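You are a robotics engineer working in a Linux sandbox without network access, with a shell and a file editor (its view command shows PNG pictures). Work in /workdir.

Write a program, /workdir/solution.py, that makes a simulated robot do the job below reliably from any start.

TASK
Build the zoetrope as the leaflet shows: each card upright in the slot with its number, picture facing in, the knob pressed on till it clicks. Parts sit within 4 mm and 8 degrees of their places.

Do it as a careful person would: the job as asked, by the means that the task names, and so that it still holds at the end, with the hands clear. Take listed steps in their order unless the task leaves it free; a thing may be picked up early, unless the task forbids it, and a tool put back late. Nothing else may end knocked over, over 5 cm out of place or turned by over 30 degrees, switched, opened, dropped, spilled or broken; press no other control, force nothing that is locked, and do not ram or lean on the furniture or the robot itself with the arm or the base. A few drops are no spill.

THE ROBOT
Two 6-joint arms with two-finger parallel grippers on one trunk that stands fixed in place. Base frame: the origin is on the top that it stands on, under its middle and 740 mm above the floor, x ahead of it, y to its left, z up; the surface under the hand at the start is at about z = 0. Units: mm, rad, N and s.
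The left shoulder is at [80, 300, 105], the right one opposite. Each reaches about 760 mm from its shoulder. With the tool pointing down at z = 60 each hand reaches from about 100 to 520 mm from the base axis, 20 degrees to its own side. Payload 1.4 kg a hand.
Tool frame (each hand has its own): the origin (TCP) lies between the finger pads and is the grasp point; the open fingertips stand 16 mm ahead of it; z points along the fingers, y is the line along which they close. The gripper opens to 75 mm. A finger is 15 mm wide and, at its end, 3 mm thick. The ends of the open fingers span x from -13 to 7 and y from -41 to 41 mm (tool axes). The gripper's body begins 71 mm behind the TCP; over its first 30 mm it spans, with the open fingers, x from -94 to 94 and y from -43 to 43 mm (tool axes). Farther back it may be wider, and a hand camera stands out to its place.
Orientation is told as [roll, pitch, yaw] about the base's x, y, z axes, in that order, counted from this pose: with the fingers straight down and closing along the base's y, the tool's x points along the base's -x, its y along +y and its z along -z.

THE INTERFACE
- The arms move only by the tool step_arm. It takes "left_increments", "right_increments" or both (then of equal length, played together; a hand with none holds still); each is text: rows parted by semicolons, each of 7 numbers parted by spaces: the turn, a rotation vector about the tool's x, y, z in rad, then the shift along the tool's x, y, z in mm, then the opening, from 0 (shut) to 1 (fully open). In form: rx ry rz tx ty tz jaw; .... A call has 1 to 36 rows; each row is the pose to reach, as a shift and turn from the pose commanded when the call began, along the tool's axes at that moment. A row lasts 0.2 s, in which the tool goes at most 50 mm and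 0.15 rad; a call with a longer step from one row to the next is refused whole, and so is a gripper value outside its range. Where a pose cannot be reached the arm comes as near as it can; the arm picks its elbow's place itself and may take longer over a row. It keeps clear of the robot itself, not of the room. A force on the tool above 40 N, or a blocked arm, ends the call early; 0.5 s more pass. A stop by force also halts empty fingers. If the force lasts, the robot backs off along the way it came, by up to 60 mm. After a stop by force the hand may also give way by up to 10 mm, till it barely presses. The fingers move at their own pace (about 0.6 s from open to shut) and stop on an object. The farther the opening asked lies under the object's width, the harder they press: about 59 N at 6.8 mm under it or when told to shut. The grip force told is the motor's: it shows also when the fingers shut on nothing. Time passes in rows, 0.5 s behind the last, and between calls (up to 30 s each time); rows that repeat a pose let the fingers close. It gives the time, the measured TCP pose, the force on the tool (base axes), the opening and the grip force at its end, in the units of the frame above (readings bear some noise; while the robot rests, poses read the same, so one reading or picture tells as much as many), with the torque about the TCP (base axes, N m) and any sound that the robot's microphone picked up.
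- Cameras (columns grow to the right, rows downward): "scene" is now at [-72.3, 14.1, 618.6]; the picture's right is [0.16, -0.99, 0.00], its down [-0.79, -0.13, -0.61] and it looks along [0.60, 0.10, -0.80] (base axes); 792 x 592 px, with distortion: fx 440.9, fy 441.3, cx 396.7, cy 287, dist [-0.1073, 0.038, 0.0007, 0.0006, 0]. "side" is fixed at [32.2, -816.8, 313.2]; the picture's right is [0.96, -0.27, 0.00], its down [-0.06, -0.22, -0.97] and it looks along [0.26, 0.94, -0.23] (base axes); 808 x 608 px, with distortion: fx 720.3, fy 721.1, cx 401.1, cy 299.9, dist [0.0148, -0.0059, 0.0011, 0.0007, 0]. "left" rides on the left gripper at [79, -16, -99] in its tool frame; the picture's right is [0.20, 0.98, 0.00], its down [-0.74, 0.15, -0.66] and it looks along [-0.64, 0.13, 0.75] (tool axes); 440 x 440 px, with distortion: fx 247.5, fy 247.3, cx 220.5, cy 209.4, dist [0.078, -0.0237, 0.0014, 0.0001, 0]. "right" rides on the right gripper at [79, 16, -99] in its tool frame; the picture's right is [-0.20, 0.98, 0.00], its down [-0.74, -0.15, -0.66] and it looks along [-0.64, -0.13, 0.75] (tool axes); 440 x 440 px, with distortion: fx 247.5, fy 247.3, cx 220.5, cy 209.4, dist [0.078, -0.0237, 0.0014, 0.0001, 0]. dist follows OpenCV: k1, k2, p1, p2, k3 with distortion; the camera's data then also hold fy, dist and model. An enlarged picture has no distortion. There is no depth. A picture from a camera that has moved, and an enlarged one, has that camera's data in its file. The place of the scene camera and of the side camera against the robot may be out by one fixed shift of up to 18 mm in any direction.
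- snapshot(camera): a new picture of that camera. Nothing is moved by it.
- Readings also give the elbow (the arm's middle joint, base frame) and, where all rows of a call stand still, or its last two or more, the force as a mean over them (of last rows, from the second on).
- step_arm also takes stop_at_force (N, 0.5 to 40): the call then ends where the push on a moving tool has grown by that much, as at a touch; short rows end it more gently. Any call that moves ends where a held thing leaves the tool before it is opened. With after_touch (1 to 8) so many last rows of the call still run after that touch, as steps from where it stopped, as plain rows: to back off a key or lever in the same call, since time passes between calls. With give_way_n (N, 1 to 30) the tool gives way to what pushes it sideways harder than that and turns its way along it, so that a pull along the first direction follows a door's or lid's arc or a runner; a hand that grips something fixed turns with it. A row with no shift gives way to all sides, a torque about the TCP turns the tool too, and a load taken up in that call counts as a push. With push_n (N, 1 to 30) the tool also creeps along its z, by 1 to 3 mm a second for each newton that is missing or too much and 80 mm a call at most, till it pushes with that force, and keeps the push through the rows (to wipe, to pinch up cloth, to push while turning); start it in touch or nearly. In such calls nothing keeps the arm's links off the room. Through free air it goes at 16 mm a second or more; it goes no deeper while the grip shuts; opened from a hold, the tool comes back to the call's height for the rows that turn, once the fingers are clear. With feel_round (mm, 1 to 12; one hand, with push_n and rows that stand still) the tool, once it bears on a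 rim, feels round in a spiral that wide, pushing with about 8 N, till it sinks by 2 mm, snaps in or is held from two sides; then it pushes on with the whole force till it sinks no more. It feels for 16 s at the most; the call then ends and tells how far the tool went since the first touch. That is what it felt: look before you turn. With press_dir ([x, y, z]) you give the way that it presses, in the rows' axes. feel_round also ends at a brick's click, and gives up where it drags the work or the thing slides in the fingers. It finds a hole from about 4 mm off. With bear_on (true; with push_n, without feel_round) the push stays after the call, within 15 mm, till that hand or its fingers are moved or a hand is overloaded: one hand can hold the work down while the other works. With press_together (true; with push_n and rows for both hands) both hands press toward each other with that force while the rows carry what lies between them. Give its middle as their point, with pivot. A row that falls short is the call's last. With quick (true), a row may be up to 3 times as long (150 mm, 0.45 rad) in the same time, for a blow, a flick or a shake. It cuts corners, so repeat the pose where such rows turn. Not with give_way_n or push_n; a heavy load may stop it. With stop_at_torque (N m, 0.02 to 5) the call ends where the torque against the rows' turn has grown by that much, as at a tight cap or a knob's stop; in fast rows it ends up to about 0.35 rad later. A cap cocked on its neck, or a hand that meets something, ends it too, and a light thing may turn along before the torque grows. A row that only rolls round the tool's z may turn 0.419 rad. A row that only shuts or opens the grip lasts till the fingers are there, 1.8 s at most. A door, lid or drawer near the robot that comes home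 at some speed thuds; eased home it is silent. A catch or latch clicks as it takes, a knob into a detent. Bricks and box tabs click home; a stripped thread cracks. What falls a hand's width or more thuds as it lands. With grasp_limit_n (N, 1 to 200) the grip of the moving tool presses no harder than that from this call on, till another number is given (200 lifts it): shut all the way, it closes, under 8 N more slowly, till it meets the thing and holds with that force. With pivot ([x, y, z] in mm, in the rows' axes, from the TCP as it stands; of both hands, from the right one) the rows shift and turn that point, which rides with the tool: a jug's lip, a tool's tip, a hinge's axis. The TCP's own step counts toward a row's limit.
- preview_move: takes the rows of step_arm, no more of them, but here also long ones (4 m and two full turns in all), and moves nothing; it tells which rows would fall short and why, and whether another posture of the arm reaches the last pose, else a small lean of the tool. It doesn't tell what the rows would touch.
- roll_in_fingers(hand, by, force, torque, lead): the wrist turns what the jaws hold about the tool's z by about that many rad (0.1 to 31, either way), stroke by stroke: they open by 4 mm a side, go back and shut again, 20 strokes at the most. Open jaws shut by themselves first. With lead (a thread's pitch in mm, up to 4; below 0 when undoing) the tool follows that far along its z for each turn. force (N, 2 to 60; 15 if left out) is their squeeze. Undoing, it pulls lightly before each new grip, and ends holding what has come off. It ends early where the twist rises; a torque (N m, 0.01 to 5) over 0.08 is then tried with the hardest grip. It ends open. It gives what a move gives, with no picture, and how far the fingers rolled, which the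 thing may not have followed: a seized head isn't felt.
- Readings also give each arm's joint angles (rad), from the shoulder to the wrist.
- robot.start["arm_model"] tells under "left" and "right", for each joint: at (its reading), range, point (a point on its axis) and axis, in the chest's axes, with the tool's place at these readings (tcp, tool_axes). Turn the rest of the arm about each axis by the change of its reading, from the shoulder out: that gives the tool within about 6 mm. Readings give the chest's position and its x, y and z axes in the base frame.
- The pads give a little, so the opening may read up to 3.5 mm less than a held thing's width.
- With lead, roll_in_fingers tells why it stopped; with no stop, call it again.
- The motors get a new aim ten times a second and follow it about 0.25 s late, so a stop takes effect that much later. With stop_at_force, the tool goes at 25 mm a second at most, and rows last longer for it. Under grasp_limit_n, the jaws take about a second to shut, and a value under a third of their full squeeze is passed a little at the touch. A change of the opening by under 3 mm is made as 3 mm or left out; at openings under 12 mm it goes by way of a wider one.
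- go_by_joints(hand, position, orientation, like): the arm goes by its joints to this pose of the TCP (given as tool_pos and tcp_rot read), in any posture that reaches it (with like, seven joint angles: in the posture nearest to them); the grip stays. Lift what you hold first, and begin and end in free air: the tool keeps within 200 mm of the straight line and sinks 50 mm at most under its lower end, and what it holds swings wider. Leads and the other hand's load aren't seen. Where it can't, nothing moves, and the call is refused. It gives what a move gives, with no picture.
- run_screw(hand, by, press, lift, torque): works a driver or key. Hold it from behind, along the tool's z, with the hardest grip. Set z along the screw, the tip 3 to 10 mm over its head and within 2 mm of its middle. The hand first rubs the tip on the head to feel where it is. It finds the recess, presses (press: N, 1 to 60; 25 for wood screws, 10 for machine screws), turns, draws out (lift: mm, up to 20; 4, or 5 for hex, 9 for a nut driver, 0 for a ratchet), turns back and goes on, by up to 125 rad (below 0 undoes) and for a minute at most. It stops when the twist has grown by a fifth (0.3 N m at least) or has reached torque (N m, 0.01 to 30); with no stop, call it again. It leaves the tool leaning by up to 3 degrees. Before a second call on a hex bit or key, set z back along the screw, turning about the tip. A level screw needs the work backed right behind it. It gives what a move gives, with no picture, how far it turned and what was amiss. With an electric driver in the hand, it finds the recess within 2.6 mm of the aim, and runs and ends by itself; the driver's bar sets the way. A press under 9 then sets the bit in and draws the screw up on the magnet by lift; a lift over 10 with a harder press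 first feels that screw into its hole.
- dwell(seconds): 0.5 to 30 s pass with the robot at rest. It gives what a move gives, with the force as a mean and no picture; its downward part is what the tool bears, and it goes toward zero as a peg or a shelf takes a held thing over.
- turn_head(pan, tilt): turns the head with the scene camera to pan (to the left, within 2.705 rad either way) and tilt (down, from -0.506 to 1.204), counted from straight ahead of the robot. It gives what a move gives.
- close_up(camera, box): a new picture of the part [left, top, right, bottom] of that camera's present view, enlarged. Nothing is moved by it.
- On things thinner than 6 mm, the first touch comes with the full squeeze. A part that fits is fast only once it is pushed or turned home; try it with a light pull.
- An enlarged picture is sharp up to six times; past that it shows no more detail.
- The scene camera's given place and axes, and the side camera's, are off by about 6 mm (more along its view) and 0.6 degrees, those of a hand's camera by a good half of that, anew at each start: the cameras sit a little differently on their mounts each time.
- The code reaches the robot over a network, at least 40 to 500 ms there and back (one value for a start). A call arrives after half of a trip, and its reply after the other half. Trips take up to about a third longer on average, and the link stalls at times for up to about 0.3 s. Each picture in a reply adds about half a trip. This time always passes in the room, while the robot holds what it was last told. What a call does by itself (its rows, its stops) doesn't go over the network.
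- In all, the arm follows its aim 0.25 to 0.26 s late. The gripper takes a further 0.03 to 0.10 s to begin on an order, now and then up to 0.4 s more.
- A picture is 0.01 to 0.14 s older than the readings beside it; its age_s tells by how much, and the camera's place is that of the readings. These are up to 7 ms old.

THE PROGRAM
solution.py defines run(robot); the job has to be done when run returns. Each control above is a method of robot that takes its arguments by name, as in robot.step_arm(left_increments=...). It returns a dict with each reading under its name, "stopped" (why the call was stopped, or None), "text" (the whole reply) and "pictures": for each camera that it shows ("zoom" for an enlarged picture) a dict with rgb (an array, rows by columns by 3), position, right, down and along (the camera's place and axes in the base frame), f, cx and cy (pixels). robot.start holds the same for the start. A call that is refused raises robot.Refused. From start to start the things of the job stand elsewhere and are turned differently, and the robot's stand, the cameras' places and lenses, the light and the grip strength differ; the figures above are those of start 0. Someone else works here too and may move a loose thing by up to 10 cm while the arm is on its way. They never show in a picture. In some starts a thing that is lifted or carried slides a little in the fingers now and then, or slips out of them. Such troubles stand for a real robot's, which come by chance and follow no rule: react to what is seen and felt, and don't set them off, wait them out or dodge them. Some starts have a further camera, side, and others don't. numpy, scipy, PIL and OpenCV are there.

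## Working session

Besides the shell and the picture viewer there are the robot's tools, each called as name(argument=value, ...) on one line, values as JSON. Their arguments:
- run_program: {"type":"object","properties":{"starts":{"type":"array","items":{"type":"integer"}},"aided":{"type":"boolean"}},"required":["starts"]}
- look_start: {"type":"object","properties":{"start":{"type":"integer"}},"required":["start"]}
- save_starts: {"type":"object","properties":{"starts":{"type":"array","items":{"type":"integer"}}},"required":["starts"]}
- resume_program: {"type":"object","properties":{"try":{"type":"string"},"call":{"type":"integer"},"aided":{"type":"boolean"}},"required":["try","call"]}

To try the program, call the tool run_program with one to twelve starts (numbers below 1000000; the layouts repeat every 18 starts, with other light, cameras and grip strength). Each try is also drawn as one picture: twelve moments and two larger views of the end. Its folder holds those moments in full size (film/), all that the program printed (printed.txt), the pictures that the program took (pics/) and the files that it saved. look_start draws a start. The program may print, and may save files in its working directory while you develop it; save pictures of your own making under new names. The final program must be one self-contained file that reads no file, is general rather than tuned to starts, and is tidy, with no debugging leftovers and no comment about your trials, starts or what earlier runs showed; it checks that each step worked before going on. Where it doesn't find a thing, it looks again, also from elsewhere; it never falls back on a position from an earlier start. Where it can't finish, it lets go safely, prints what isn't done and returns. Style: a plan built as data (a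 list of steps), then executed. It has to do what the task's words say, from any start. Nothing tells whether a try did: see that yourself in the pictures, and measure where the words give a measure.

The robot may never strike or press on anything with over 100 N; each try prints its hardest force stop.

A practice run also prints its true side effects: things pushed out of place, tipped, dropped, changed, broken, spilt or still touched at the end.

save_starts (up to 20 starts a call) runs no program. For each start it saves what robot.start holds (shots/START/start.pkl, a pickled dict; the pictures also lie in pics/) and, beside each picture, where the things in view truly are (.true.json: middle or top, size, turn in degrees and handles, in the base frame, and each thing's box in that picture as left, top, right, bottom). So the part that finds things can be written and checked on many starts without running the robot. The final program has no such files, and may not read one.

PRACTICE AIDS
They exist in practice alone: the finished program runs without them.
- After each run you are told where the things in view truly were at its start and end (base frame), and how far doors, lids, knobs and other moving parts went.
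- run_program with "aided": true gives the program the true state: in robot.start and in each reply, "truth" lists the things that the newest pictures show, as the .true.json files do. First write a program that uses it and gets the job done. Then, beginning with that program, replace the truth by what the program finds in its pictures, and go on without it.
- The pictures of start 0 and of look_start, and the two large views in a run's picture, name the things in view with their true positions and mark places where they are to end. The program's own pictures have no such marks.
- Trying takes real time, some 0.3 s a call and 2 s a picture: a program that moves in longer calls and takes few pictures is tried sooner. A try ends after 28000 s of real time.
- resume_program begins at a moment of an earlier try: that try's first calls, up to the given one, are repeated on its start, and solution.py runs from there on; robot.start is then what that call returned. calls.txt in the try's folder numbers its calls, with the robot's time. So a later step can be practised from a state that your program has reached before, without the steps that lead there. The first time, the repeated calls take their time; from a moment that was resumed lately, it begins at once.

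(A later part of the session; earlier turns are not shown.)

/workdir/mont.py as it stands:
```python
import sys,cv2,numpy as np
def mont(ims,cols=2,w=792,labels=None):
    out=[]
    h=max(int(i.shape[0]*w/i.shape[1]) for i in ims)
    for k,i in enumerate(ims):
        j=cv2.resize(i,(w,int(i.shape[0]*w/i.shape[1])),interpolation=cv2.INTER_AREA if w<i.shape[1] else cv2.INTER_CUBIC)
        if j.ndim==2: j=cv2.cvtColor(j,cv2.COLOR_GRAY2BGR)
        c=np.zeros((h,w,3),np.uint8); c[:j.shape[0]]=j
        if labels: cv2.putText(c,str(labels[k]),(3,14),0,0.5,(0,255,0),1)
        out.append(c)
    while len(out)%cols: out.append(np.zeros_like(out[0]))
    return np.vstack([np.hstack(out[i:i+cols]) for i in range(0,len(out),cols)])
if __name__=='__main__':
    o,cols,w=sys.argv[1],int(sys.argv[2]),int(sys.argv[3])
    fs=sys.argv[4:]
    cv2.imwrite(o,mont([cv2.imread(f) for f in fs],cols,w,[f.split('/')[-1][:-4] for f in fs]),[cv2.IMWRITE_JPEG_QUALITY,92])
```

```bash
cd /workdir && ls runs | grep 035 && for r in runs/035_*; do if [[ $r != *7457* ]]; then echo "== $r"; grep -c "snap" $r/log.txt; grep -i "not done\|CRASH\|didn't" $r/log.txt | head -3; fi; done
```

```text
035_start1003
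035_start10745
035_start2017
035_start21893
035_start3046
035_start32964
035_start4111
035_start5238
035_start6302
035_start7457
035_start8520
035_start9671
== runs/035_start1003
1
== runs/035_start10745
1
== runs/035_start2017
1
== runs/035_start21893
1
== runs/035_start3046
1
== runs/035_start32964
1
494 PRINT stand card 8 in its slot: the card 8 didn't stay where it was put
== runs/035_start4111
1
== runs/035_start5238
1
== runs/035_start6302
1
== runs/035_start8520
1
== runs/035_start9671
1
```

```bash
cd /workdir && cat sum.sh seg.sh && W=130 ./sum.sh runs/035_start7457 | grep -v "SKEW\|TIP\| END" | head -70
```

```text
#!/bin/bash
cd /workdir; for d in "$@"; do echo "== $d"; grep "PRINT\|heard\|CRASH\|STOPPED\|REFUSED\|DRAG\|MEET\|REFOUND\|CLOSER\|SKEW\|TIP\|PUTDOWN\| END" $d/log.txt | sed "s/ \['stopped.*//; s/  */ /g" | cut -c1-${W:-120}; done
#!/bin/bash
cd /workdir; awk -v a=$2 -v b=$3 '$1>=a && $1<=b' runs/$1/log.txt | grep -v "see+ .* disc\|${X:-zzzz}" | sed 's/ dq \[[^]]*\]//; s/ [0-9.]*s$//; s/  */ /g; s/\[ /[/g; s/ \]/]/g; s/score //; s/step //' | cut -c1-150
== runs/035_start7457
132 PRINT stand card 1 in its slot: the card 1 was missed
142 REFOUND scene 0.88 card 1 [ 344.1 -324. 41.1] tilt 0 yaw -0
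164 PRINT stand card 1 in its slot: the card 1 was missed
171 REFOUND right 0.27 card 1 [ 440.1 -218.7 32.7] tilt 93 yaw 152
186 REFOUND scene 0.90 card 1 [ 342.9 -321.7 41.7] tilt 0 yaw -1
205 PRINT stand card 1 in its slot: the card 1 is not to be seen at its slot
229 PRINT stand card 2 in its slot: the card 2 is not where it was
237 REFOUND right 0.92 card 2 [ 253.5 -144.1 42.1] tilt 1 yaw -1
329 PRINT stand card 4 in its slot: the card 4 is not to be seen at its slot
336 PRINT stand card 4 in its slot: the card 4 is not to be seen at its slot
343 PRINT stand card 4 in its slot: the card 4 is not to be seen at its slot
350 PRINT stand card 4 in its slot: the card 4 is not to be seen at its slot
357 PRINT stand card 4 in its slot: the card 4 is not to be seen at its slot
357 PUTDOWN right card 4 [124.9 -28.9 8.2]
458 PRINT stand card 6 in its slot: the card 6 is not in its slot
467 REFOUND left 0.30 card 6 [ 454.8 -179.3 33.7] tilt 76 yaw 42
475 REFOUND right 0.69 card 6 [ 428.2 -333. 61.4] tilt 5 yaw -5
478 CLOSER True card 6 [ 423.5 -327.9 62.2] tilt 3 yaw -3
481 PRINT stand card 6 in its slot: the card 6 is not where it was
492 REFOUND scene 0.92 card 6 [ 433.8 -321.2 41.9] tilt 0 yaw -1
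494 PRINT stand card 6 in its slot: the card 6 is not where it was
505 REFOUND scene 0.92 card 6 [ 433.6 -320.6 41.6] tilt 0 yaw -1
507 PRINT stand card 6 in its slot: the card 6 is not where it was
518 REFOUND scene 0.92 card 6 [ 433.8 -320.4 41.5] tilt 0 yaw -0
532 PRINT stand card 6 in its slot: the card 6 is not where it was
550 PRINT stand card 7 in its slot: the card 7 is not where it was
559 REFOUND left 0.30 card 7 [ 435. -302.8 43.1] tilt 9 yaw 32
586 REFOUND left 0.30 card 7 [ 451.2 -328. 33.8] tilt 74 yaw 38
596 REFOUND left 0.30 card 7 [ 351. -345.1 42.5] tilt 174 yaw -162
625 REFOUND right 0.25 card 7 [485.5 153.8 40.9] tilt 77 yaw 178
644 REFOUND scene 0.26 card 7 [294.8 -73.4 40.1] tilt 39 yaw 0
657 PRINT stand card 7 in its slot: the card 7 is nowhere to be seen
695 REFOUND right 0.28 card 7 [ 442.6 -161. 44.7] tilt 14 yaw 5
745 PRINT stand card 7 in its slot: the card 7 is nowhere to be seen
769 REFOUND left 0.29 card 7 [ 449.2 -182.8 31.5] tilt 80 yaw 41
779 REFOUND left 0.25 card 7 [ 424. -161.2 41.3] tilt 1 yaw -127
798 REFOUND left 0.28 card 7 [ 205.3 -204.1 57.6] tilt 60 yaw -180
809 REFOUND left 0.26 card 7 [ 211.6 -232.7 41.6] tilt 0 yaw -13
845 PRINT stand card 7 in its slot: the card 7 is nowhere to be seen
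869 REFOUND left 0.30 card 7 [ 443.8 -330.4 33.8] tilt 74 yaw 37
879 REFOUND left 0.29 card 7 [ 452.8 -190.9 28.9] tilt 85 yaw 38
895 REFOUND left 0.27 card 7 [ 440.3 -330.5 34.2] tilt 75 yaw 35
905 REFOUND left 0.29 card 7 [ 443.5 -332.7 34.1] tilt 74 yaw 36
939 PRINT stand card 7 in its slot: the card 7 is nowhere to be seen
1000 PRINT stand card 8 in its slot: the card 8 doesn't go into its slot
1037 PRINT stand card 8 in its slot: the card 8 doesn't go into its slot
1102 PRINT stand card 8 in its slot: the card 8 doesn't go into its slot
1143 PRINT stand card 8 in its slot: the card 8 doesn't go into its slot
1184 PRINT stand card 8 in its slot: the card 8 doesn't go into its slot
1185 PUTDOWN right card 8 [ 117. -128.9 8.9]
1195 PRINT stand card 9 in its slot: the card 9 is not where it was
1222 REFOUND left 0.28 card 9 [ 440.9 -333.9 33.1] tilt 77 yaw 34
1238 REFOUND right 0.84 card 9 [372.2 -36.1 82.2] tilt 0 yaw -63
1253 PRINT stand card 9 in its slot: the right arm can't reach
1314 PRINT stand card 10 in its slot: the card 10 is not where it was
1323 REFOUND right 0.26 card 10 [ 328.5 -252.9 23. ] tilt 90 yaw -154
1332 REFOUND scene 0.29 card 10 [ 344.8 -244.5 20. ] tilt 81 yaw 135
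1364 REFOUND left 0.25 card 10 [ 327.2 -211.1 29.1] tilt 63 yaw 128
1403 REFOUND scene 0.31 card 10 [169.6 -7.9 23.9] tilt 87 yaw 153
1415 PRINT stand card 10 in its slot: the card 10 is nowhere to be seen
1437 REFOUND left 0.29 card 10 [ 438.2 -337. 33.4] tilt 76 yaw 34
1447 REFOUND right 0.32 card 10 [ 242. -373.4 41.6] tilt 1 yaw 1
1457 REFOUND left 0.28 card 10 [ 439. -334.8 33.4] tilt 75 yaw 36
1478 REFOUND left 0.29 card 10 [ 439.4 -334.6 33.5] tilt 75 yaw 36
1489 REFOUND right 0.27 card 10 [480.1 168.4 42.7] tilt 62 yaw 2
1501 REFOUND scene 0.30 card 10 [169.3 -7.2 23.8] tilt 87 yaw 153
1513 PRINT stand card 10 in its slot: the card 10 is nowhere to be seen
1535 REFOUND left 0.28 card 10 [ 438. -334.4 33.2] tilt 75 yaw 33
1589 REFOUND scene 0.30 card 10 [168.7 -7.3 23.6] tilt 87 yaw 153
```

```bash
cd /workdir && ls runs/035_start7457 | head -20; ./seg.sh 035_start7457 0 135 | head -330
```

```text
calls.txt
dbg
film
film.png
log.txt
pics
printed.txt
solution.py
state_0.pkl
state_1.pkl
state_10.pkl
state_11.pkl
state_12.pkl
state_13.pkl
state_14.pkl
state_15.pkl
state_16.pkl
state_17.pkl
state_18.pkl
state_19.pkl
 0 CWD /workdir/runs/035_start7457
 2 see left left 0.95/0.94 n 222 sur 3.2 [-1.8 0.2 5.7] [0. 0.2 -0.1]
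 3 drive left by [-290.7 333.7 74.5] short [1.7 1.1 0.5] F [0.6, 2.4, 2.2] w 15.8
 4 see left left 0.92/0.92 n 198 sur 0.6 [-0.1 -0.2 0.] [-0.2 0.1 0.1]
 6 see right right 0.98/0.97 n 222 sur 5.0 [-7.2 0.5 2.6] [0.1 -0.2 -0.2]
 7 drive right by [-296. -334. 72.5] short [1.3 0. 1.2] F [0.6, -2.5, 1.9] w 15.5
 8 see right right 0.99/0.99 n 198 sur 0.3 [0.1 0. 0.] [-0. -0.1 -0.1]
 8 SAVED 0 real 21 sim 12 cpu 1
 10 see+ scene trial 0.91/0.94 n 407 sur 13.9 [11. -0.3 -6.2] [-0.8 -0. 0.]
 10 see scene stand 0.92/0.95 n 406 sur 3.4 [0.1 -0. -16.4] [-0.8 -0. 0.2]
 11 see scene stand 0.87/0.92 n 407 sur 2.7 [1.1 0.4 -1.3] [-0.1 -0. -0.]
 11 see scene board 0.80/0.75 n 560 sur 0.4 [-0.1 0.5 0.2] [-0. 0.2 -0.7]
 12 SAVED 1 real 30 sim 12 cpu 1
 13 see scene stand 0.86/0.91 n 406 sur 5.3 [1. 0.7 -0.8] [-0. -0.1 0.]
 13 see scene board 0.77/0.72 n 560 sur 10.8 [1.3 0.3 0.3] [-0.1 0.4 -0.]
 14 see+ scene trial 0.85/0.61 n 188 sur 2.4 [5.9 -4.1 -5.] [0.1 0.4 -0.1]
 14 see scene card 8 0.85/0.69 n 215 sur 2.1 [3.4 -1.7 -3.9] [0.1 0.3 0.1]
 14 FOUND card 8 [444.5 -252.1 40.7] tilt 0 yaw 0
 15 see+ scene trial 0.86/0.60 n 188 sur 2.3 [6.4 -3.3 -4.6] [0. 0.4 -0.2]
 15 see scene card 3 0.87/0.74 n 212 sur 2.0 [3.3 -1.3 -3.7] [-0. 0.3 0.1]
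 15 FOUND card 3 [445.2 -179.9 40.7] tilt 0 yaw -0
 16 see+ scene trial 0.84/0.62 n 188 sur 1.4 [4.9 -4.7 -3.] [0. 0.2 -0.2]
 16 see scene card 6 0.85/0.73 n 215 sur 0.8 [2.2 -1.4 -2.5] [0. 0.1 0.]
 16 FOUND card 6 [445. -324.9 40.7] tilt 0 yaw -0
 17 see+ scene trial 0.86/0.62 n 188 sur 1.8 [6.7 -2.3 -3.6] [-0.1 0.2 -0.1]
 17 see scene card 11 0.85/0.74 n 230 sur 0.2 [1.1 -0.3 -1.1] [-0. -0.1 -0.]
 17 FOUND card 11 [446. -107.9 40.7] tilt 0 yaw -0
 18 see+ scene trial 0.83/0.79 n 188 sur 7.0 [8.4 -7.2 -3.4] [-1. -1.8 -1.]
 18 see scene card 9 0.85/0.73 n 215 sur 0.5 [-0.7 0.4 -1.4] [-0. -0. 0.6]
 18 FOUND card 9 [349.7 -251.9 40.7] tilt 0 yaw -0
 19 see+ scene trial 0.82/0.78 n 188 sur 4.0 [5.3 -3. -1.7] [-0.8 -2. -1.]
 19 see scene card 5 0.83/0.70 n 215 sur 0.3 [-0.9 0.4 -1.] [-0.1 -0.1 0.6]
 19 FOUND card 5 [350.1 -179.6 40.7] tilt 0 yaw -0
 20 see+ scene trial 0.78/0.62 n 188 sur 1.5 [4.8 -6. -1.4] [0.1 0. -0.3]
 20 see scene card 1 0.78/0.68 n 209 sur 0.2 [0.9 -0.6 -1.1] [0.1 -0.1 -0.]
 20 FOUND card 1 [349.6 -324.5 40.7] tilt 0 yaw -0
 21 see+ scene trial 0.87/0.84 n 188 sur 3.2 [3.2 -1.3 2.] [-0.6 -2.3 -0.6]
 21 see scene card 12 0.88/0.78 n 233 sur 0.2 [-2.1 0.6 0.7] [-0.1 -0.3 0.4]
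 21 FOUND card 12 [350.5 -107.4 40.7] tilt 0 yaw -0
 22 see+ scene trial 0.89/0.86 n 188 sur 1.7 [4.9 -4.5 -2.7] [-0.3 -0.4 -0.3]
 22 see scene card 2 0.90/0.88 n 212 sur 0.8 [1.3 -0.8 -2.1] [-0.4 -0.5 0.1]
 22 FOUND card 2 [254.8 -179. 40.7] tilt 1 yaw -0
 23 see+ scene trial 0.83/0.82 n 188 sur 1.4 [4.1 -5. -1.8] [-0.2 -0.4 -0.3]
 23 see scene card 10 0.84/0.84 n 235 sur 0.3 [0.7 -0.5 -1.1] [-0.2 -0.5 0.]
 23 FOUND card 10 [254.5 -251.5 40.7] tilt 1 yaw -0
 24 see+ scene trial 0.85/0.83 n 188 sur 1.6 [3.9 -6.1 -2.1] [-0.2 -0.3 -0.2]
 24 see scene card 4 0.85/0.85 n 210 sur 0.4 [1. -1. -1.6] [-0.3 -0.4 0.]
 24 FOUND card 4 [254.2 -324.1 40.7] tilt 0 yaw -0
 25 see+ scene trial 0.91/0.89 n 188 sur 1.0 [3.8 -3.2 0.2] [-0.3 -0.6 -0.4]
 25 see scene card 7 0.90/0.88 n 208 sur 0.2 [0.2 -0.1 -0.1] [-0.3 -0.6 -0.]
 25 FOUND card 7 [255.2 -106.9 40.7] tilt 1 yaw -0
 25 SAVED 2 real 57 sim 12 cpu 4
 26 see scene stand 0.86/0.91 n 406 sur 2.6 [0.6 0.4 -0.4] [-0.1 -0.1 -0.]
 26 see scene board 0.79/0.75 n 545 sur 5.5 [-0. 0.2 1.1] [-0.1 0.3 -0.]
 27 see+ scene trial 0.30/0.30 n 581 sur 2.6 [-6. 18.2 -2.5] [-0.1 -0.1 0.2]
 27 see+ scene trial 0.59/0.59 n 577 sur 0.9 [-0.1 -0.1 0.4] [0. -0.2 -0.6]
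 27 see+ scene trial 0.59/0.60 n 577 sur 0.1 [0.1 0.1 -0.2] [0. -0.1 -0.]
 27 see+ scene trial 0.31/0.30 n 582 sur 2.4 [-5.6 18.4 -2.9] [-0.4 -0.6 0.4]
 27 see+ scene trial 0.60/0.60 n 577 sur 0.1 [-0.2 0.1 0.2] [0.3 0.2 0.2]
 27 see+ scene trial 0.60/0.60 n 577 sur 0.0 [-0. -0. 0.] [-0. 0. 0.]
 27 see scene disc 0.59/0.59 n 576 sur 1.1 [0.9 1. -1.4] [-0.1 -0.3 -0.]
 27 FOUND disc [237.8 419.2 26.7] tilt 0 yaw 13
 28 see scene stand 0.86/0.91 n 406 sur 1.6 [0.5 0.3 -0.4] [-0. -0.1 -0.]
 28 see scene board 0.87/0.87 n 498 sur 4.0 [-0.3 0.1 1.3] [-0.1 0.3 0.]
 29 see+ scene trial 0.78/0.80 n 389 sur 1.7 [8.6 1.3 1.7] [-0.1 -0.3 -0.]
 29 see+ scene trial 0.91/0.90 n 388 sur 0.1 [0. 0. -0.1] [-0. -0. -0.4]
 29 see+ scene trial 0.91/0.90 n 388 sur 0.0 [0. 0. -0.] [-0. -0. -0.]
 29 see+ scene trial 0.79/0.80 n 389 sur 0.5 [8.7 1.4 1.6] [-0.1 -0.3 -0.]
 29 see+ scene trial 0.91/0.90 n 388 sur 0.1 [-0.1 -0. 0.1] [0. 0. -0.4]
 29 see+ scene trial 0.91/0.90 n 388 sur 0.0 [-0. -0. 0.] [-0. 0. -0.]
 29 see scene ring 0.91/0.90 n 388 sur 1.3 [-1.1 -0.5 1.4] [-0.1 -0.3 -0.]
 29 FOUND ring [428.7 220.3 21.9] tilt 0 yaw -90
 30 see scene stand 0.86/0.91 n 406 sur 1.2 [0.5 0.2 -0.4] [-0. -0.1 -0.]
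 30 see scene board 0.87/0.87 n 490 sur 3.1 [-0.3 0.1 1.1] [-0.1 0.2 -0.]
 31 see+ scene trial 0.88/0.88 n 189 sur 1.8 [-5.8 -3.5 7.4] [0.5 -0.6 -0.]
 31 see scene collar 0.88/0.88 n 189 sur 1.5 [-3.5 -2.6 7.5] [0.4 -0.5 0.]
 31 FOUND collar [195. 231.4 18.1] tilt 0 yaw 0
 32 see+ scene trial 0.88/0.88 n 183 sur 0.3 [2.8 0.8 -0.] [-0.1 -0.3 -0.]
 32 see scene sleeve 0.88/0.88 n 182 sur 0.1 [0.2 0.1 -0.2] [-0.1 -0.2 -0.]
 32 FOUND sleeve [492. 348.8 26.3] tilt 0 yaw -0
 33 see+ scene trial 0.42/0.41 n 128 sur 0.6 [0.3 -0.3 0.3] [-0.4 -0.7 -0.]
 33 see+ scene trial 0.88/0.88 n 110 sur 0.5 [-2.5 -2.8 -0.1] [0.1 0.4 0.]
 33 see scene knob 0.88/0.88 n 109 sur 0.2 [-0. 0.1 -0.1] [0.2 0.4 -0.1]
 33 FOUND knob [177.5 138.3 12.4] tilt 0 yaw -0
 34 see+ scene trial 0.92/0.92 n 127 sur 1.7 [-6.7 -4.5 9.8] [-0. -0.3 0.]
 34 see scene washer 0.92/0.92 n 127 sur 1.2 [-5.5 -2. 10.] [-0. -0.2 -0.]
 34 FOUND washer [244.7 142.9 16.] tilt 0 yaw -0
 34 SAVED 3 real 77 sim 12 cpu 6
 35 drive left by [64.3 -482.6 -41.1] short [0.9 0.1 1.4] F [1.7, -1.4, 2.0] w 75.0
 36 see left stand 0.84/0.88 n 404 sur 1.6 [13.6 -2.1 0.2] [-0.9 0.8 1.3]
 36 see left board 0.76/0.74 n 251 sur 1.7 [-0.8 0.7 0.5] [-0.1 0.2 2.1]
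 37 drive right by [73.7 528.5 -44.6] short [1.2 0.2 0.2] F [1.6, 2.1, 2.6] w 74.8
 38 see right stand 0.83/0.89 n 404 sur 2.9 [12.9 20.1 20.3] [4.7 -1. -0.7]
 38 see right board 0.80/0.82 n 234 sur 8.7 [-2.1 -1.3 1.] [0.3 0.2 -2.6]
 38 SAVED 4 real 93 sim 32 cpu 6
 38 PICK collar right cost 7.0 lean 45 at [197.3 229.3 12.3] q [1.2 0.6 1.6 0.1 0.2 0.2] to [353.2 28.5 36.] [0.8 0.2 2.1 0. -0. -0.1]
 39 drive left by [-62.3 491.7 45.6] short [0.5 -1.8 -1.7] F [-0.5, -3.3, -3.7] w 75.0
 40 drive right by [-2.2 330.8 -115.4] short [0.5 -0.6 -2.2] F [-2.5, -6.0, -0.2] w 38.8
 41 see right collar 0.85/0.84 n 157 sur 7.4 [-15.6 10.4 3.4] [0.9 0.6 -0.]
 41 see right board 0.88/0.88 n 41 sur 4.3 [-3.8 -2.3 5.4] [-0.1 -0.1 -0.1]
 42 drive right by [-14.5 9.9 -27.7] short [-0.2 -0.5 0.4] F [-0.8, -5.8, -0.5] w 38.8
 43 see right collar 0.88/0.85 n 153 sur 2.4 [-1.5 -0.5 -0.3] [0.6 -0.1 -0.]
 43 see right board 0.54/0.54 n 23 sur 0.5 [0.7 0.3 0.4] [-0.1 -0. 0.]
 44 drive right by [-1.7 -1.3 -2.3] short [-0.8 -0.8 -1.7] F [1.3, 2.1, 0.8] w 38.8
 45 see right collar 0.88/0.85 n 152 sur 5.3 [-0.3 -0.1 0.7] [0.3 -0. 0.]
 45 see right board 0.53/0.53 n 20 sur 0.6 [0.3 -0.1 0.1] [0. -0. -0.1]
 46 grip right 0 -> 22.9 34.8
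 47 drive right by [0.1 -1. 30.1] short [-0.9 -0.5 1.4] F [-0.3, 1.3, -3.4] w 22.9
 48 see right collar 0.71/0.75 n 112 sur 1.5 [0.5 1.3 0.8] [0.6 -0.9 0.]
 48 in hand [-0.1 -1.7 0.1] r[0.2 -0.7 0.2]
 49 drive right by [163.8 -202.2 126.1] short [-0.1 -0. -1.1] F [0.9, 1.0, -1.3] w 22.9
 50 drive left by [157.2 -407.5 -57.8] short [0.8 0.4 0.] F [3.6, -0.5, 2.0] w 75.0
 51 see right stand 0.83/0.73 n 138 sur 2.1 [-1.4 0.9 -2.4] [0.6 0.6 0.]
 51 see right collar 0.92/0.87 n 111 sur 0.6 [1. 0.7 -0.4] [-0.3 0.4 0.]
 52 see left stand 0.84/0.89 n 407 sur 0.1 [1.4 0.2 1.] [-0.2 -0.4 0.]
 52 see left collar 0.75/0.64 n 71 sur 3.1 [3.1 -0.8 -1.5] [-0.7 0.1 0.]
 52 rel collar [2.4 2.5 162.5] r[-1.4 0.1 -0.] 0.48
 53 drive right by [-2.2 -2.4 -19.] short [0.4 0.5 0.1] F [-1.3, -0.3, -2.5] w 22.9
 54 see right stand 0.88/0.89 n 129 sur 0.6 [-0.3 0.9 -0.1] [0.2 0.2 0.]
 54 see right collar 0.85/0.84 n 111 sur 0.5 [-0.3 -0.2 0.1] [0.4 -0.2 0.]
 55 see left stand 0.88/0.88 n 142 sur 1.6 [0.1 0.2 0.1] [-0. 0.1 0.]
 55 see left collar 0.77/0.74 n 72 sur 1.1 [-0.1 1.9 0.5] [-0.1 -0.4 0.]
 55 rel collar [-0.2 -0.8 143.2] r[-0.2 -0.1 -0.] 0.32
 56 drive right by [0.4 1.1 -13.] short [0.1 0. 0.9] F [0.2, 0.4, 2.3] w 22.9
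 57 see right stand 0.86/0.86 n 97 sur 0.3 [-0.4 0.3 0.] [0.1 0.1 0.]
 57 see right collar 0.81/0.82 n 111 sur 0.4 [-0.3 -0.2 0.1] [0.3 0.1 -0.]
 58 see left stand 0.85/0.85 n 125 sur 0.6 [0. 0.1 0.] [-0. 0.1 -0.]
 58 see left collar 0.74/0.70 n 64 sur 3.4 [0.2 1.7 1.5] [0.1 -0.4 -0.]
 58 rel collar [0.4 0.2 130.3] r[0.2 -0.2 -0.] 0.29
 59 drive right by [0.1 2.1 -71.3] short [0.9 0.2 -0.6] F [-1.4, -1.4, 2.0] w 22.9
 60 see right stand 0.97/0.97 n 154 sur 1.1 [1. 1.2 -0.1] [-0.2 0.1 -0.]
 60 see right collar 0.86/0.78 n 94 sur 0.1 [-0.3 -0.2 0.1] [0.2 0. -0.]
 61 see left stand 0.86/0.80 n 82 sur 0.8 [0.3 -0. -0.] [-0. -0.1 -0.]
 61 see left collar 0.74/0.72 n 80 sur 8.6 [1.5 4.8 1.7] [-0.4 0. -0.]
 61 rel collar [0.3 0.2 59.6] r[0.2 -0.3 0.] 0.29
 62 drive right by [-0.1 0.6 -25.5] short [0.3 -0.3 0.5] F [-0.5, 0.2, 1.3] w 22.9
 63 grip right 35.9 -> 35.9 0.1
 64 drive right by [-0.2 -3.4 110.9] short [-0.1 -1.4 -0.3] F [-0.6, -1.0, -2.7] w 35.9
 65 see right stand 0.85/0.88 n 186 sur 0.9 [-0.5 2.2 0.4] [0. 0.1 0.]
 65 see right collar nothing
 65 see+ right collar nothing
 66 see left stand 0.82/0.87 n 363 sur 0.1 [0. 0.2 0.1] [0. -0.1 0.]
 66 see left collar 0.71/0.71 n 135 sur 1.1 [0. -0.9 -0.8] [-0.4 0.6 0.]
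 66 rel collar [-0.1 -0.1 25.7] r[-0.2 0.2 0.] 0.39
 66 SAVED 5 real 180 sim 73 cpu 8
 66 PICK disc left cost 5.1 lean 30 at [231.1 415.6 10.3] q [0.5 -0.5 2.6 0.6 0.2 0.5] to [347. 26.8 48.] [-0.7 0.2 1.8 0.6 -0. -0.]
 67 drive right by [-210.1 -187.3 22.1] short [1. 0.3 -0.4] F [1.1, 0.8, 1.7] w 74.9
 68 drive left by [-58.7 189.6 -101.4] short [-0.9 -0.3 -1.3] F [0.3, 0.1, 0.9] w 43.0
 69 see left disc 0.57/0.54 n 675 sur 2.4 [10.6 -3.4 -1.8] [0.5 0.5 -0.1]
 69 see left board 0.80/0.80 n 39 sur 0.3 [0.4 -0.1 0.1] [-0.1 -0.1 0.1]
 70 drive left by [10.2 -4.5 -44.3] short [-0.9 -0.7 -0.2] F [-1.1, 1.0, 1.7] w 43.0
 71 see left disc 0.56/0.55 n 657 sur 0.6 [-0.2 -0.7 0.] [0. 0.2 -0.2]
 71 see left board 0.76/0.76 n 32 sur 0.3 [0.2 -0.1 0.1] [-0.1 -0.1 0.1]
 72 grip left 0 -> 27.5 35.6
 73 drive left by [0.3 0.1 30.] short [-1.1 0.2 -1.3] F [-0.4, 0.1, -4.2] w 27.5
 74 see left disc 0.56/0.56 n 633 sur 1.2 [-0.6 0.9 0.4] [0. -0.1 0.2]
 74 in hand [-1.4 -1.2 0.6] r[-0.2 0.2 -0.4]
 75 drive left by [114.5 -392.5 126.5] short [-0.5 1.1 -5.1] F [-2.8, 1.5, -3.1] w 27.5
 76 see left stand nothing
 76 see left disc 0.61/0.60 n 633 sur 0.0 [0.1 0. -0.] [0. 0. 0.]
 77 see right stand 0.76/0.81 n 357 sur 1.1 [2.5 -1.1 0.2] [-0.4 0.2 -0.2]
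 77 see right disc 0.41/0.42 n 583 sur 1.3 [-1.9 -2.4 -2.4] [0.6 -0.3 0.3]
 78 see scene stand 0.91/0.92 n 184 sur 4.9 [-1.4 -0.6 1.4] [-0.1 0. -0.]
 78 see scene disc 0.73/0.73 n 625 sur 1.0 [-0.8 -0.8 0.1] [0. -0.2 -0.1]
 78 rel disc [-1.6 -4.8 163.1] r[-0.4 -1.1 0.] 0.64
 79 drive left by [2.1 4.6 -19.9] short [-1.9 0.7 -2.8] F [-2.3, 2.0, -4.9] w 27.5
 80 see left stand nothing
 80 see left disc 0.61/0.60 n 633 sur 0.0 [-0. -0. -0.] [-0. 0. -0.]
 81 see right stand 0.70/0.77 n 261 sur 1.0 [-0.8 -0.6 0.6] [-0. 0.1 0.]
 81 see right disc 0.47/0.49 n 667 sur 0.5 [-0. 0.1 -0.4] [0.2 0. 0.2]
 82 see scene stand 0.90/0.90 n 73 sur 4.4 [-1.3 -0.5 1.4] [-0.1 0.1 -0.]
 82 see scene disc 0.74/0.74 n 620 sur 0.4 [-0.1 -0.3 -0.] [0. -0. -0.]
 82 rel disc [2.1 -0.9 145.4] r[-0.1 -0.5 0.] 0.50
 83 drive left by [-1.9 0.9 -2.2] short [0.7 -0. -1.1] F [4.2, -3.3, 1.5] w 27.5
 84 see left stand nothing
 84 see left disc 0.60/0.59 n 633 sur 0.0 [-0. -0. 0.] [-0. 0. -0.]
 85 see right stand 0.72/0.78 n 256 sur 0.6 [-0.6 -0.4 0.4] [-0. 0. 0.]
 85 see right disc 0.47/0.48 n 652 sur 1.4 [0.5 -0. -0.4] [0.1 -0. 0.1]
 86 see scene stand 0.89/0.88 n 59 sur 3.0 [-1.3 -0.4 1.4] [-0.1 0.1 -0.]
 86 see scene disc 0.76/0.76 n 621 sur 0.2 [0.2 -0.1 -0.1] [-0. -0. 0.]
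 86 rel disc [-0.4 -0.2 144.] r[-0.1 -0. 0.] 0.42
 87 drive left by [0.3 0.1 -13.8] short [0. 0. 0.] F [-1.4, 0.6, -4.7] w 27.5
 88 see left stand nothing
 88 see left disc 0.59/0.58 n 633 sur 0.0 [-0. -0. 0.] [-0. -0. -0.]
 89 see right stand 0.74/0.81 n 232 sur 0.4 [-0.4 -0.3 0.3] [-0.1 0. -0.]
 89 see right disc 0.47/0.47 n 699 sur 0.3 [-0.1 0.1 -0.3] [0.1 0.1 -0.]
 90 see scene stand 0.92/0.93 n 44 sur 2.6 [-1.3 -0.4 1.3] [-0.2 0.1 -0.]
 90 see scene disc 0.74/0.74 n 618 sur 0.3 [-0.2 -0.2 0.1] [-0.1 -0. -0.1]
 90 rel disc [-0.1 -0.1 130.] r[-0.1 -0.1 0.] 0.43
 91 drive left by [-0.3 -0.2 -64.] short [1.2 1.2 -0.9] F [0.8, -1.5, 0.4] w 27.5
 92 see left stand 0.88/0.84 n 89 sur 1.6 [-0.8 -1.1 -0.1] [0.3 -0.1 -0.]
 92 see left disc 0.57/0.56 n 618 sur 0.0 [-0. -0. 0.] [-0. 0. -0.]
 93 see right stand 0.86/0.90 n 96 sur 0.7 [-0.2 0. 0.1] [-0. -0. 0.]
 93 see right disc 0.60/0.57 n 667 sur 1.6 [0.8 -0.1 -0.1] [0.3 -0.1 0.2]
 93 rel disc [0.3 0. 67.1] r[-0.3 -0.1 0.] 0.25
 94 drive left by [-0.5 -0.3 -26.1] short [0. 0.3 -0.4] F [1.3, -0.9, 0.1] w 27.5
 95 grip left 40.5 -> 40.6 0.1
 96 drive left by [0.7 0.2 90.1] short [0.3 -0.6 3.] F [-4.1, 3.3, -2.8] w 40.6
 97 see left stand 0.74/0.71 n 141 sur 0.7 [1.5 -0.4 -1.2] [-0. -0.1 0.]
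 97 see left disc 0.63/0.59 n 437 sur 0.8 [-0.7 0.8 0.7] [0.1 0.2 0.2]
 97 rel disc [0. 0.1 38.3] r[-0. 0.1 -0.] 0.58
 97 SAVED 6 real 281 sim 112 cpu 11
 97 PICK sleeve left cost 4.4 lean 30 at [494.3 342.4 10.1] q [0.1 0.4 1.8 0.5 -0.1 -0.1] to [352.8 26.3 82.1] [-0.7 0.2 1.7 0.7 -0. -0.]
 98 drive left by [134.3 321.3 -92.1] short [2.3 0. 3.9] F [2.6, 0.6, 0.3] w 33.4
 99 see left sleeve 0.85/0.84 n 175 sur 0.5 [0. 0.2 1.1] [0.3 -0.5 -0.]
 99 see left board 0.90/0.90 n 19 sur 0.7 [-1.5 0.5 -0.8] [0.1 0.1 -0.2]
100 drive left by [1.6 -0.2 -37.8] short [0.2 -0.1 2.] F [0.4, 1.3, 1.7] w 33.4
101 see left sleeve 0.93/0.93 n 168 sur 0.6 [0.2 -0.4 -0.3] [0.3 -0.4 0.]
101 see left board nothing
102 grip left 0 -> 17.0 34.4
103 drive left by [0.2 0. 30.] short [2.2 -0.1 3.9] F [4.4, -0.1, -0.7] w 17.0
104 see left sleeve 0.94/0.94 n 98 sur 1.1 [0.9 0.9 0.2] [0.2 -0.2 -0.]
104 in hand [0.3 0.2 2.1] r[0.1 -0.5 0.1]
105 drive left by [-134.9 -318.1 135.3] short [0.1 -0.1 2.2] F [3.9, -4.0, 2.6] w 16.9
106 see left stand 0.79/0.83 n 140 sur 0.1 [0.8 -0.5 -0.6] [-0.1 -0. -0.]
106 see left sleeve 0.88/0.87 n 96 sur 0.5 [0.5 -0.7 -0.5] [0.1 0.2 -0.]
107 see right stand 0.63/0.65 n 213 sur 0.5 [-0.2 -0.3 0.] [-0. -0. 0.]
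107 see right sleeve 0.99/0.98 n 56 sur 1.2 [2.1 0.2 -1.3] [0.3 -0.1 0.]
107 rel sleeve [0.1 -0.5 157.4] r[0.7 0.6 -0.] 0.39
108 drive left by [-0.5 0.9 -14.2] short [0.6 0.6 0.2] F [1.2, -1.4, -0.2] w 16.9
109 see left stand 0.82/0.82 n 127 sur 0.2 [0.2 -0.4 -0.1] [-0.1 0.1 -0.]
109 see left sleeve 0.88/0.88 n 97 sur 0.3 [0. -0. 0.] [-0.2 0.1 -0.1]
110 see right stand 0.77/0.79 n 134 sur 0.1 [-0. -0. 0.] [-0. -0. 0.]
110 see right sleeve 0.98/0.98 n 53 sur 0.1 [-0.4 -0.5 0.2] [0.1 -0.2 0.]
110 rel sleeve [-0.8 -0.6 143.] r[0.1 0. -0.] 0.31
111 drive left by [0.6 0.6 -12.8] short [-0.2 -0.2 0.9] F [0.7, -0.5, -0.4] w 16.9
112 see left stand 0.84/0.84 n 97 sur 0.2 [0.1 0.4 0.] [0.1 -0. 0.]
112 see left sleeve 0.89/0.88 n 97 sur 0.3 [-0.1 0.1 0.1] [-0.1 0. -0.]
113 see right stand 0.72/0.72 n 106 sur 0.1 [0. 0.1 -0.] [0. 0. 0.]
113 see right sleeve 0.99/0.99 n 51 sur 0.2 [-0.5 -0.3 0.3] [0.2 -0.1 0.]
113 rel sleeve [0.1 0.1 129.4] r[0.1 -0.1 0.] 0.28
114 drive left by [-0.3 -0.1 -29.4] short [0. 0.4 0.1] F [2.7, -2.0, 0.8] w 16.9
115 see left stand 0.84/0.87 n 59 sur 0.2 [-0.3 -0.1 0.3] [-0.1 0.1 -0.]
115 see left sleeve 0.92/0.92 n 68 sur 0.8 [-0.1 0.2 0.1] [0. 0. -0.]
116 see right stand 0.72/0.72 n 45 sur 0.1 [-0.1 -0. 0.1] [0. 0. 0.]
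116 see right sleeve 0.95/0.95 n 51 sur 0.1 [0.5 0.3 -0.1] [0. -0.1 0.]
116 rel sleeve [0.2 -0.2 99.7] r[0.1 0.1 0.] 0.24
117 drive left by [-0.4 0.2 -24.7] short [-0.4 -0.1 1.2] F [-4.7, 3.7, -1.4] w 16.9
118 grip left 29.9 -> 29.9 0.1
119 drive left by [0.5 0.2 63.2] short [-0.2 -1.4 1.6] F [0.9, -0.7, 0.5] w 29.9
120 see left stand 0.89/0.91 n 75 sur 0.3 [0.8 -0.1 -0.8] [0. 0. 0.]
120 see left sleeve 0.63/0.64 n 120 sur 1.3 [0.8 -0.6 -1.3] [-0.7 -0.5 -0.]
120 see+ left sleeve 0.63/0.65 n 121 sur 1.0 [0.9 -0.7 -1.2] [-0.9 -0.7 0.1]
120 rel sleeve [0. 0. 71.2] r[-0.3 -0.1 -0.] 0.60
120 SAVED 7 real 346 sim 139 cpu 12
120 PICK card 1 right cost 9.3 lean 30 at [343. -326.1 9.9] q [-0.3 0.1 1.9 1.2 0.5 1.8] to [421. 26. 51.2] [0.7 0.6 1. 1.1 0.4 0.8]
121 drive left by [-171.7 122.1 13.] short [1.4 -1.6 1.1] F [0.6, -1.0, 2.3] w 75.0
122 drive right by [204.7 -172.5 -97.7] short [-1.7 0.8 1.4] F [1.1, -0.4, 1.4] w 17.9
123 see right card 1 0.45/0.51 n 155 sur 13.8 [7.3 19.5 12.4] [2.8 -2.6 -0.9]
123 see right board 0.30/0.13 n 83 sur 35.8 [7. -6.5 -28.4] [-4.6 -1.2 -0.8]
124 drive right by [0.9 15.2 -3.6] short [-1.3 0.8 1.7] F [3.9, -3.3, 1.7] w 17.9
125 see right card 1 0.54/0.63 n 130 sur 2.5 [0.5 2.2 -1.4] [-0.3 0. -0.6]
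125 see right board nothing
126 drive right by [-0.4 3.3 -21.7] short [-1.5 0.8 0.2] F [-0.6, -0.4, 1.4] w 17.9
127 see right card 1 0.46/0.35 n 129 sur 3.7 [-0.1 2.7 -2.5] [0.4 -0.3 -0.3]
127 see right board 0.19/0.18 n 26 sur 0.2 [0.8 -0.5 -0.5] [-0.1 -0.1 -0.1]
128 drive right by [-1.9 2.7 -2.] short [-0.9 1. 0.6] F [3.0, -4.3, 0.5] w 17.9
129 see right card 1 0.47/0.42 n 132 sur 2.9 [-0.1 1.7 -1.1] [0. -0.2 -0.3]
129 see right board 0.22/0.18 n 21 sur 3.1 [2.6 -1.1 2.1] [0.1 -0.5 -0.3]
130 drive right by [-1.2 2.5 -0.2] short [-0.6 1.6 1.6] F [3.5, -3.3, 0.4] w 17.9
131 see right card 1 0.45/0.36 n 132 sur 3.1 [-0.1 1.6 -1.] [-0. -0.2 -0.3]
131 see right board 0.26/0.26 n 34 sur 4.1 [-3.7 -0.4 -5.3] [-0.8 0.5 0.6]
132 grip right 0 -> 0.0 0.0
132 PRINT stand card 1 in its slot: the card 1 was missed
133 grip right 13.0 -> 13.0 0.1
134 drive right by [-0.4 -0.1 35.] short [0.8 0.7 -0.6] F [3.9, -0.8, 1.2] w 13.0
135 see right stand 0.29/0.15 n 70 sur 1.0 [-1.4 1.3 0.9] [0.1 0.4 0.1]
135 see right board 0.15/0.14 n 144 sur 9.1 [5.9 -1.4 -10.4] [-1.5 -0.4 -0.8]
135 see right card 2 0.19/0.14 n 113 sur 3.9 [2.9 -0.2 -2.9] [-0.5 -0.3 -0.7]
135 see+ right card 2 0.50/0.35 n 123 sur 8.1 [10.5 -10.9 -3.] [1.7 3.3 4.2]
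135 see right card 3 0.23/0.16 n 181 sur 20.9 [5.5 -10.3 -3.8] [-1.7 -0. -0.9]
135 see+ right card 3 0.49/0.30 n 147 sur 5.6 [-13.2 -3.9 -1.9] [-0.2 -1.3 -4.4]
135 see right card 4 0.19/0.08 n 112 sur 16.1 [2.9 5.3 -1.2] [-0.5 1.1 -0.4]
135 see+ right card 4 0.44/0.28 n 157 sur 6.8 [15.8 9.7 -1.1] [-3.2 1.6 -0.6]
135 see right card 6 0.13/0.11 n 167 sur 2.1 [-0.5 -0.8 -1.4] [0.5 0.6 -0.2]
135 see+ right card 6 0.72/0.61 n 180 sur 19.8 [-6.8 18.6 -8.] [-6.6 0.5 -3.1]
```

```bash
cd /workdir && cat pic.sh; ls runs/035_start7457/dbg | head -5; ls runs/035_start7457/dbg | wc -l; ./pic.sh 035_start7457 3 520 38 41 123 125 131 135
```

```text
#!/bin/bash
cd /workdir; R=$1; C=$2; W=$3; shift 3; python3 mont.py v/m.png $C $W $(for n in "$@"; do f=$(printf "runs/$R/dbg/%03d.jpg" $n); [ -f $f ] && echo $f; done)
002.jpg
002.pkl
004.jpg
004.pkl
006.jpg
4752
```

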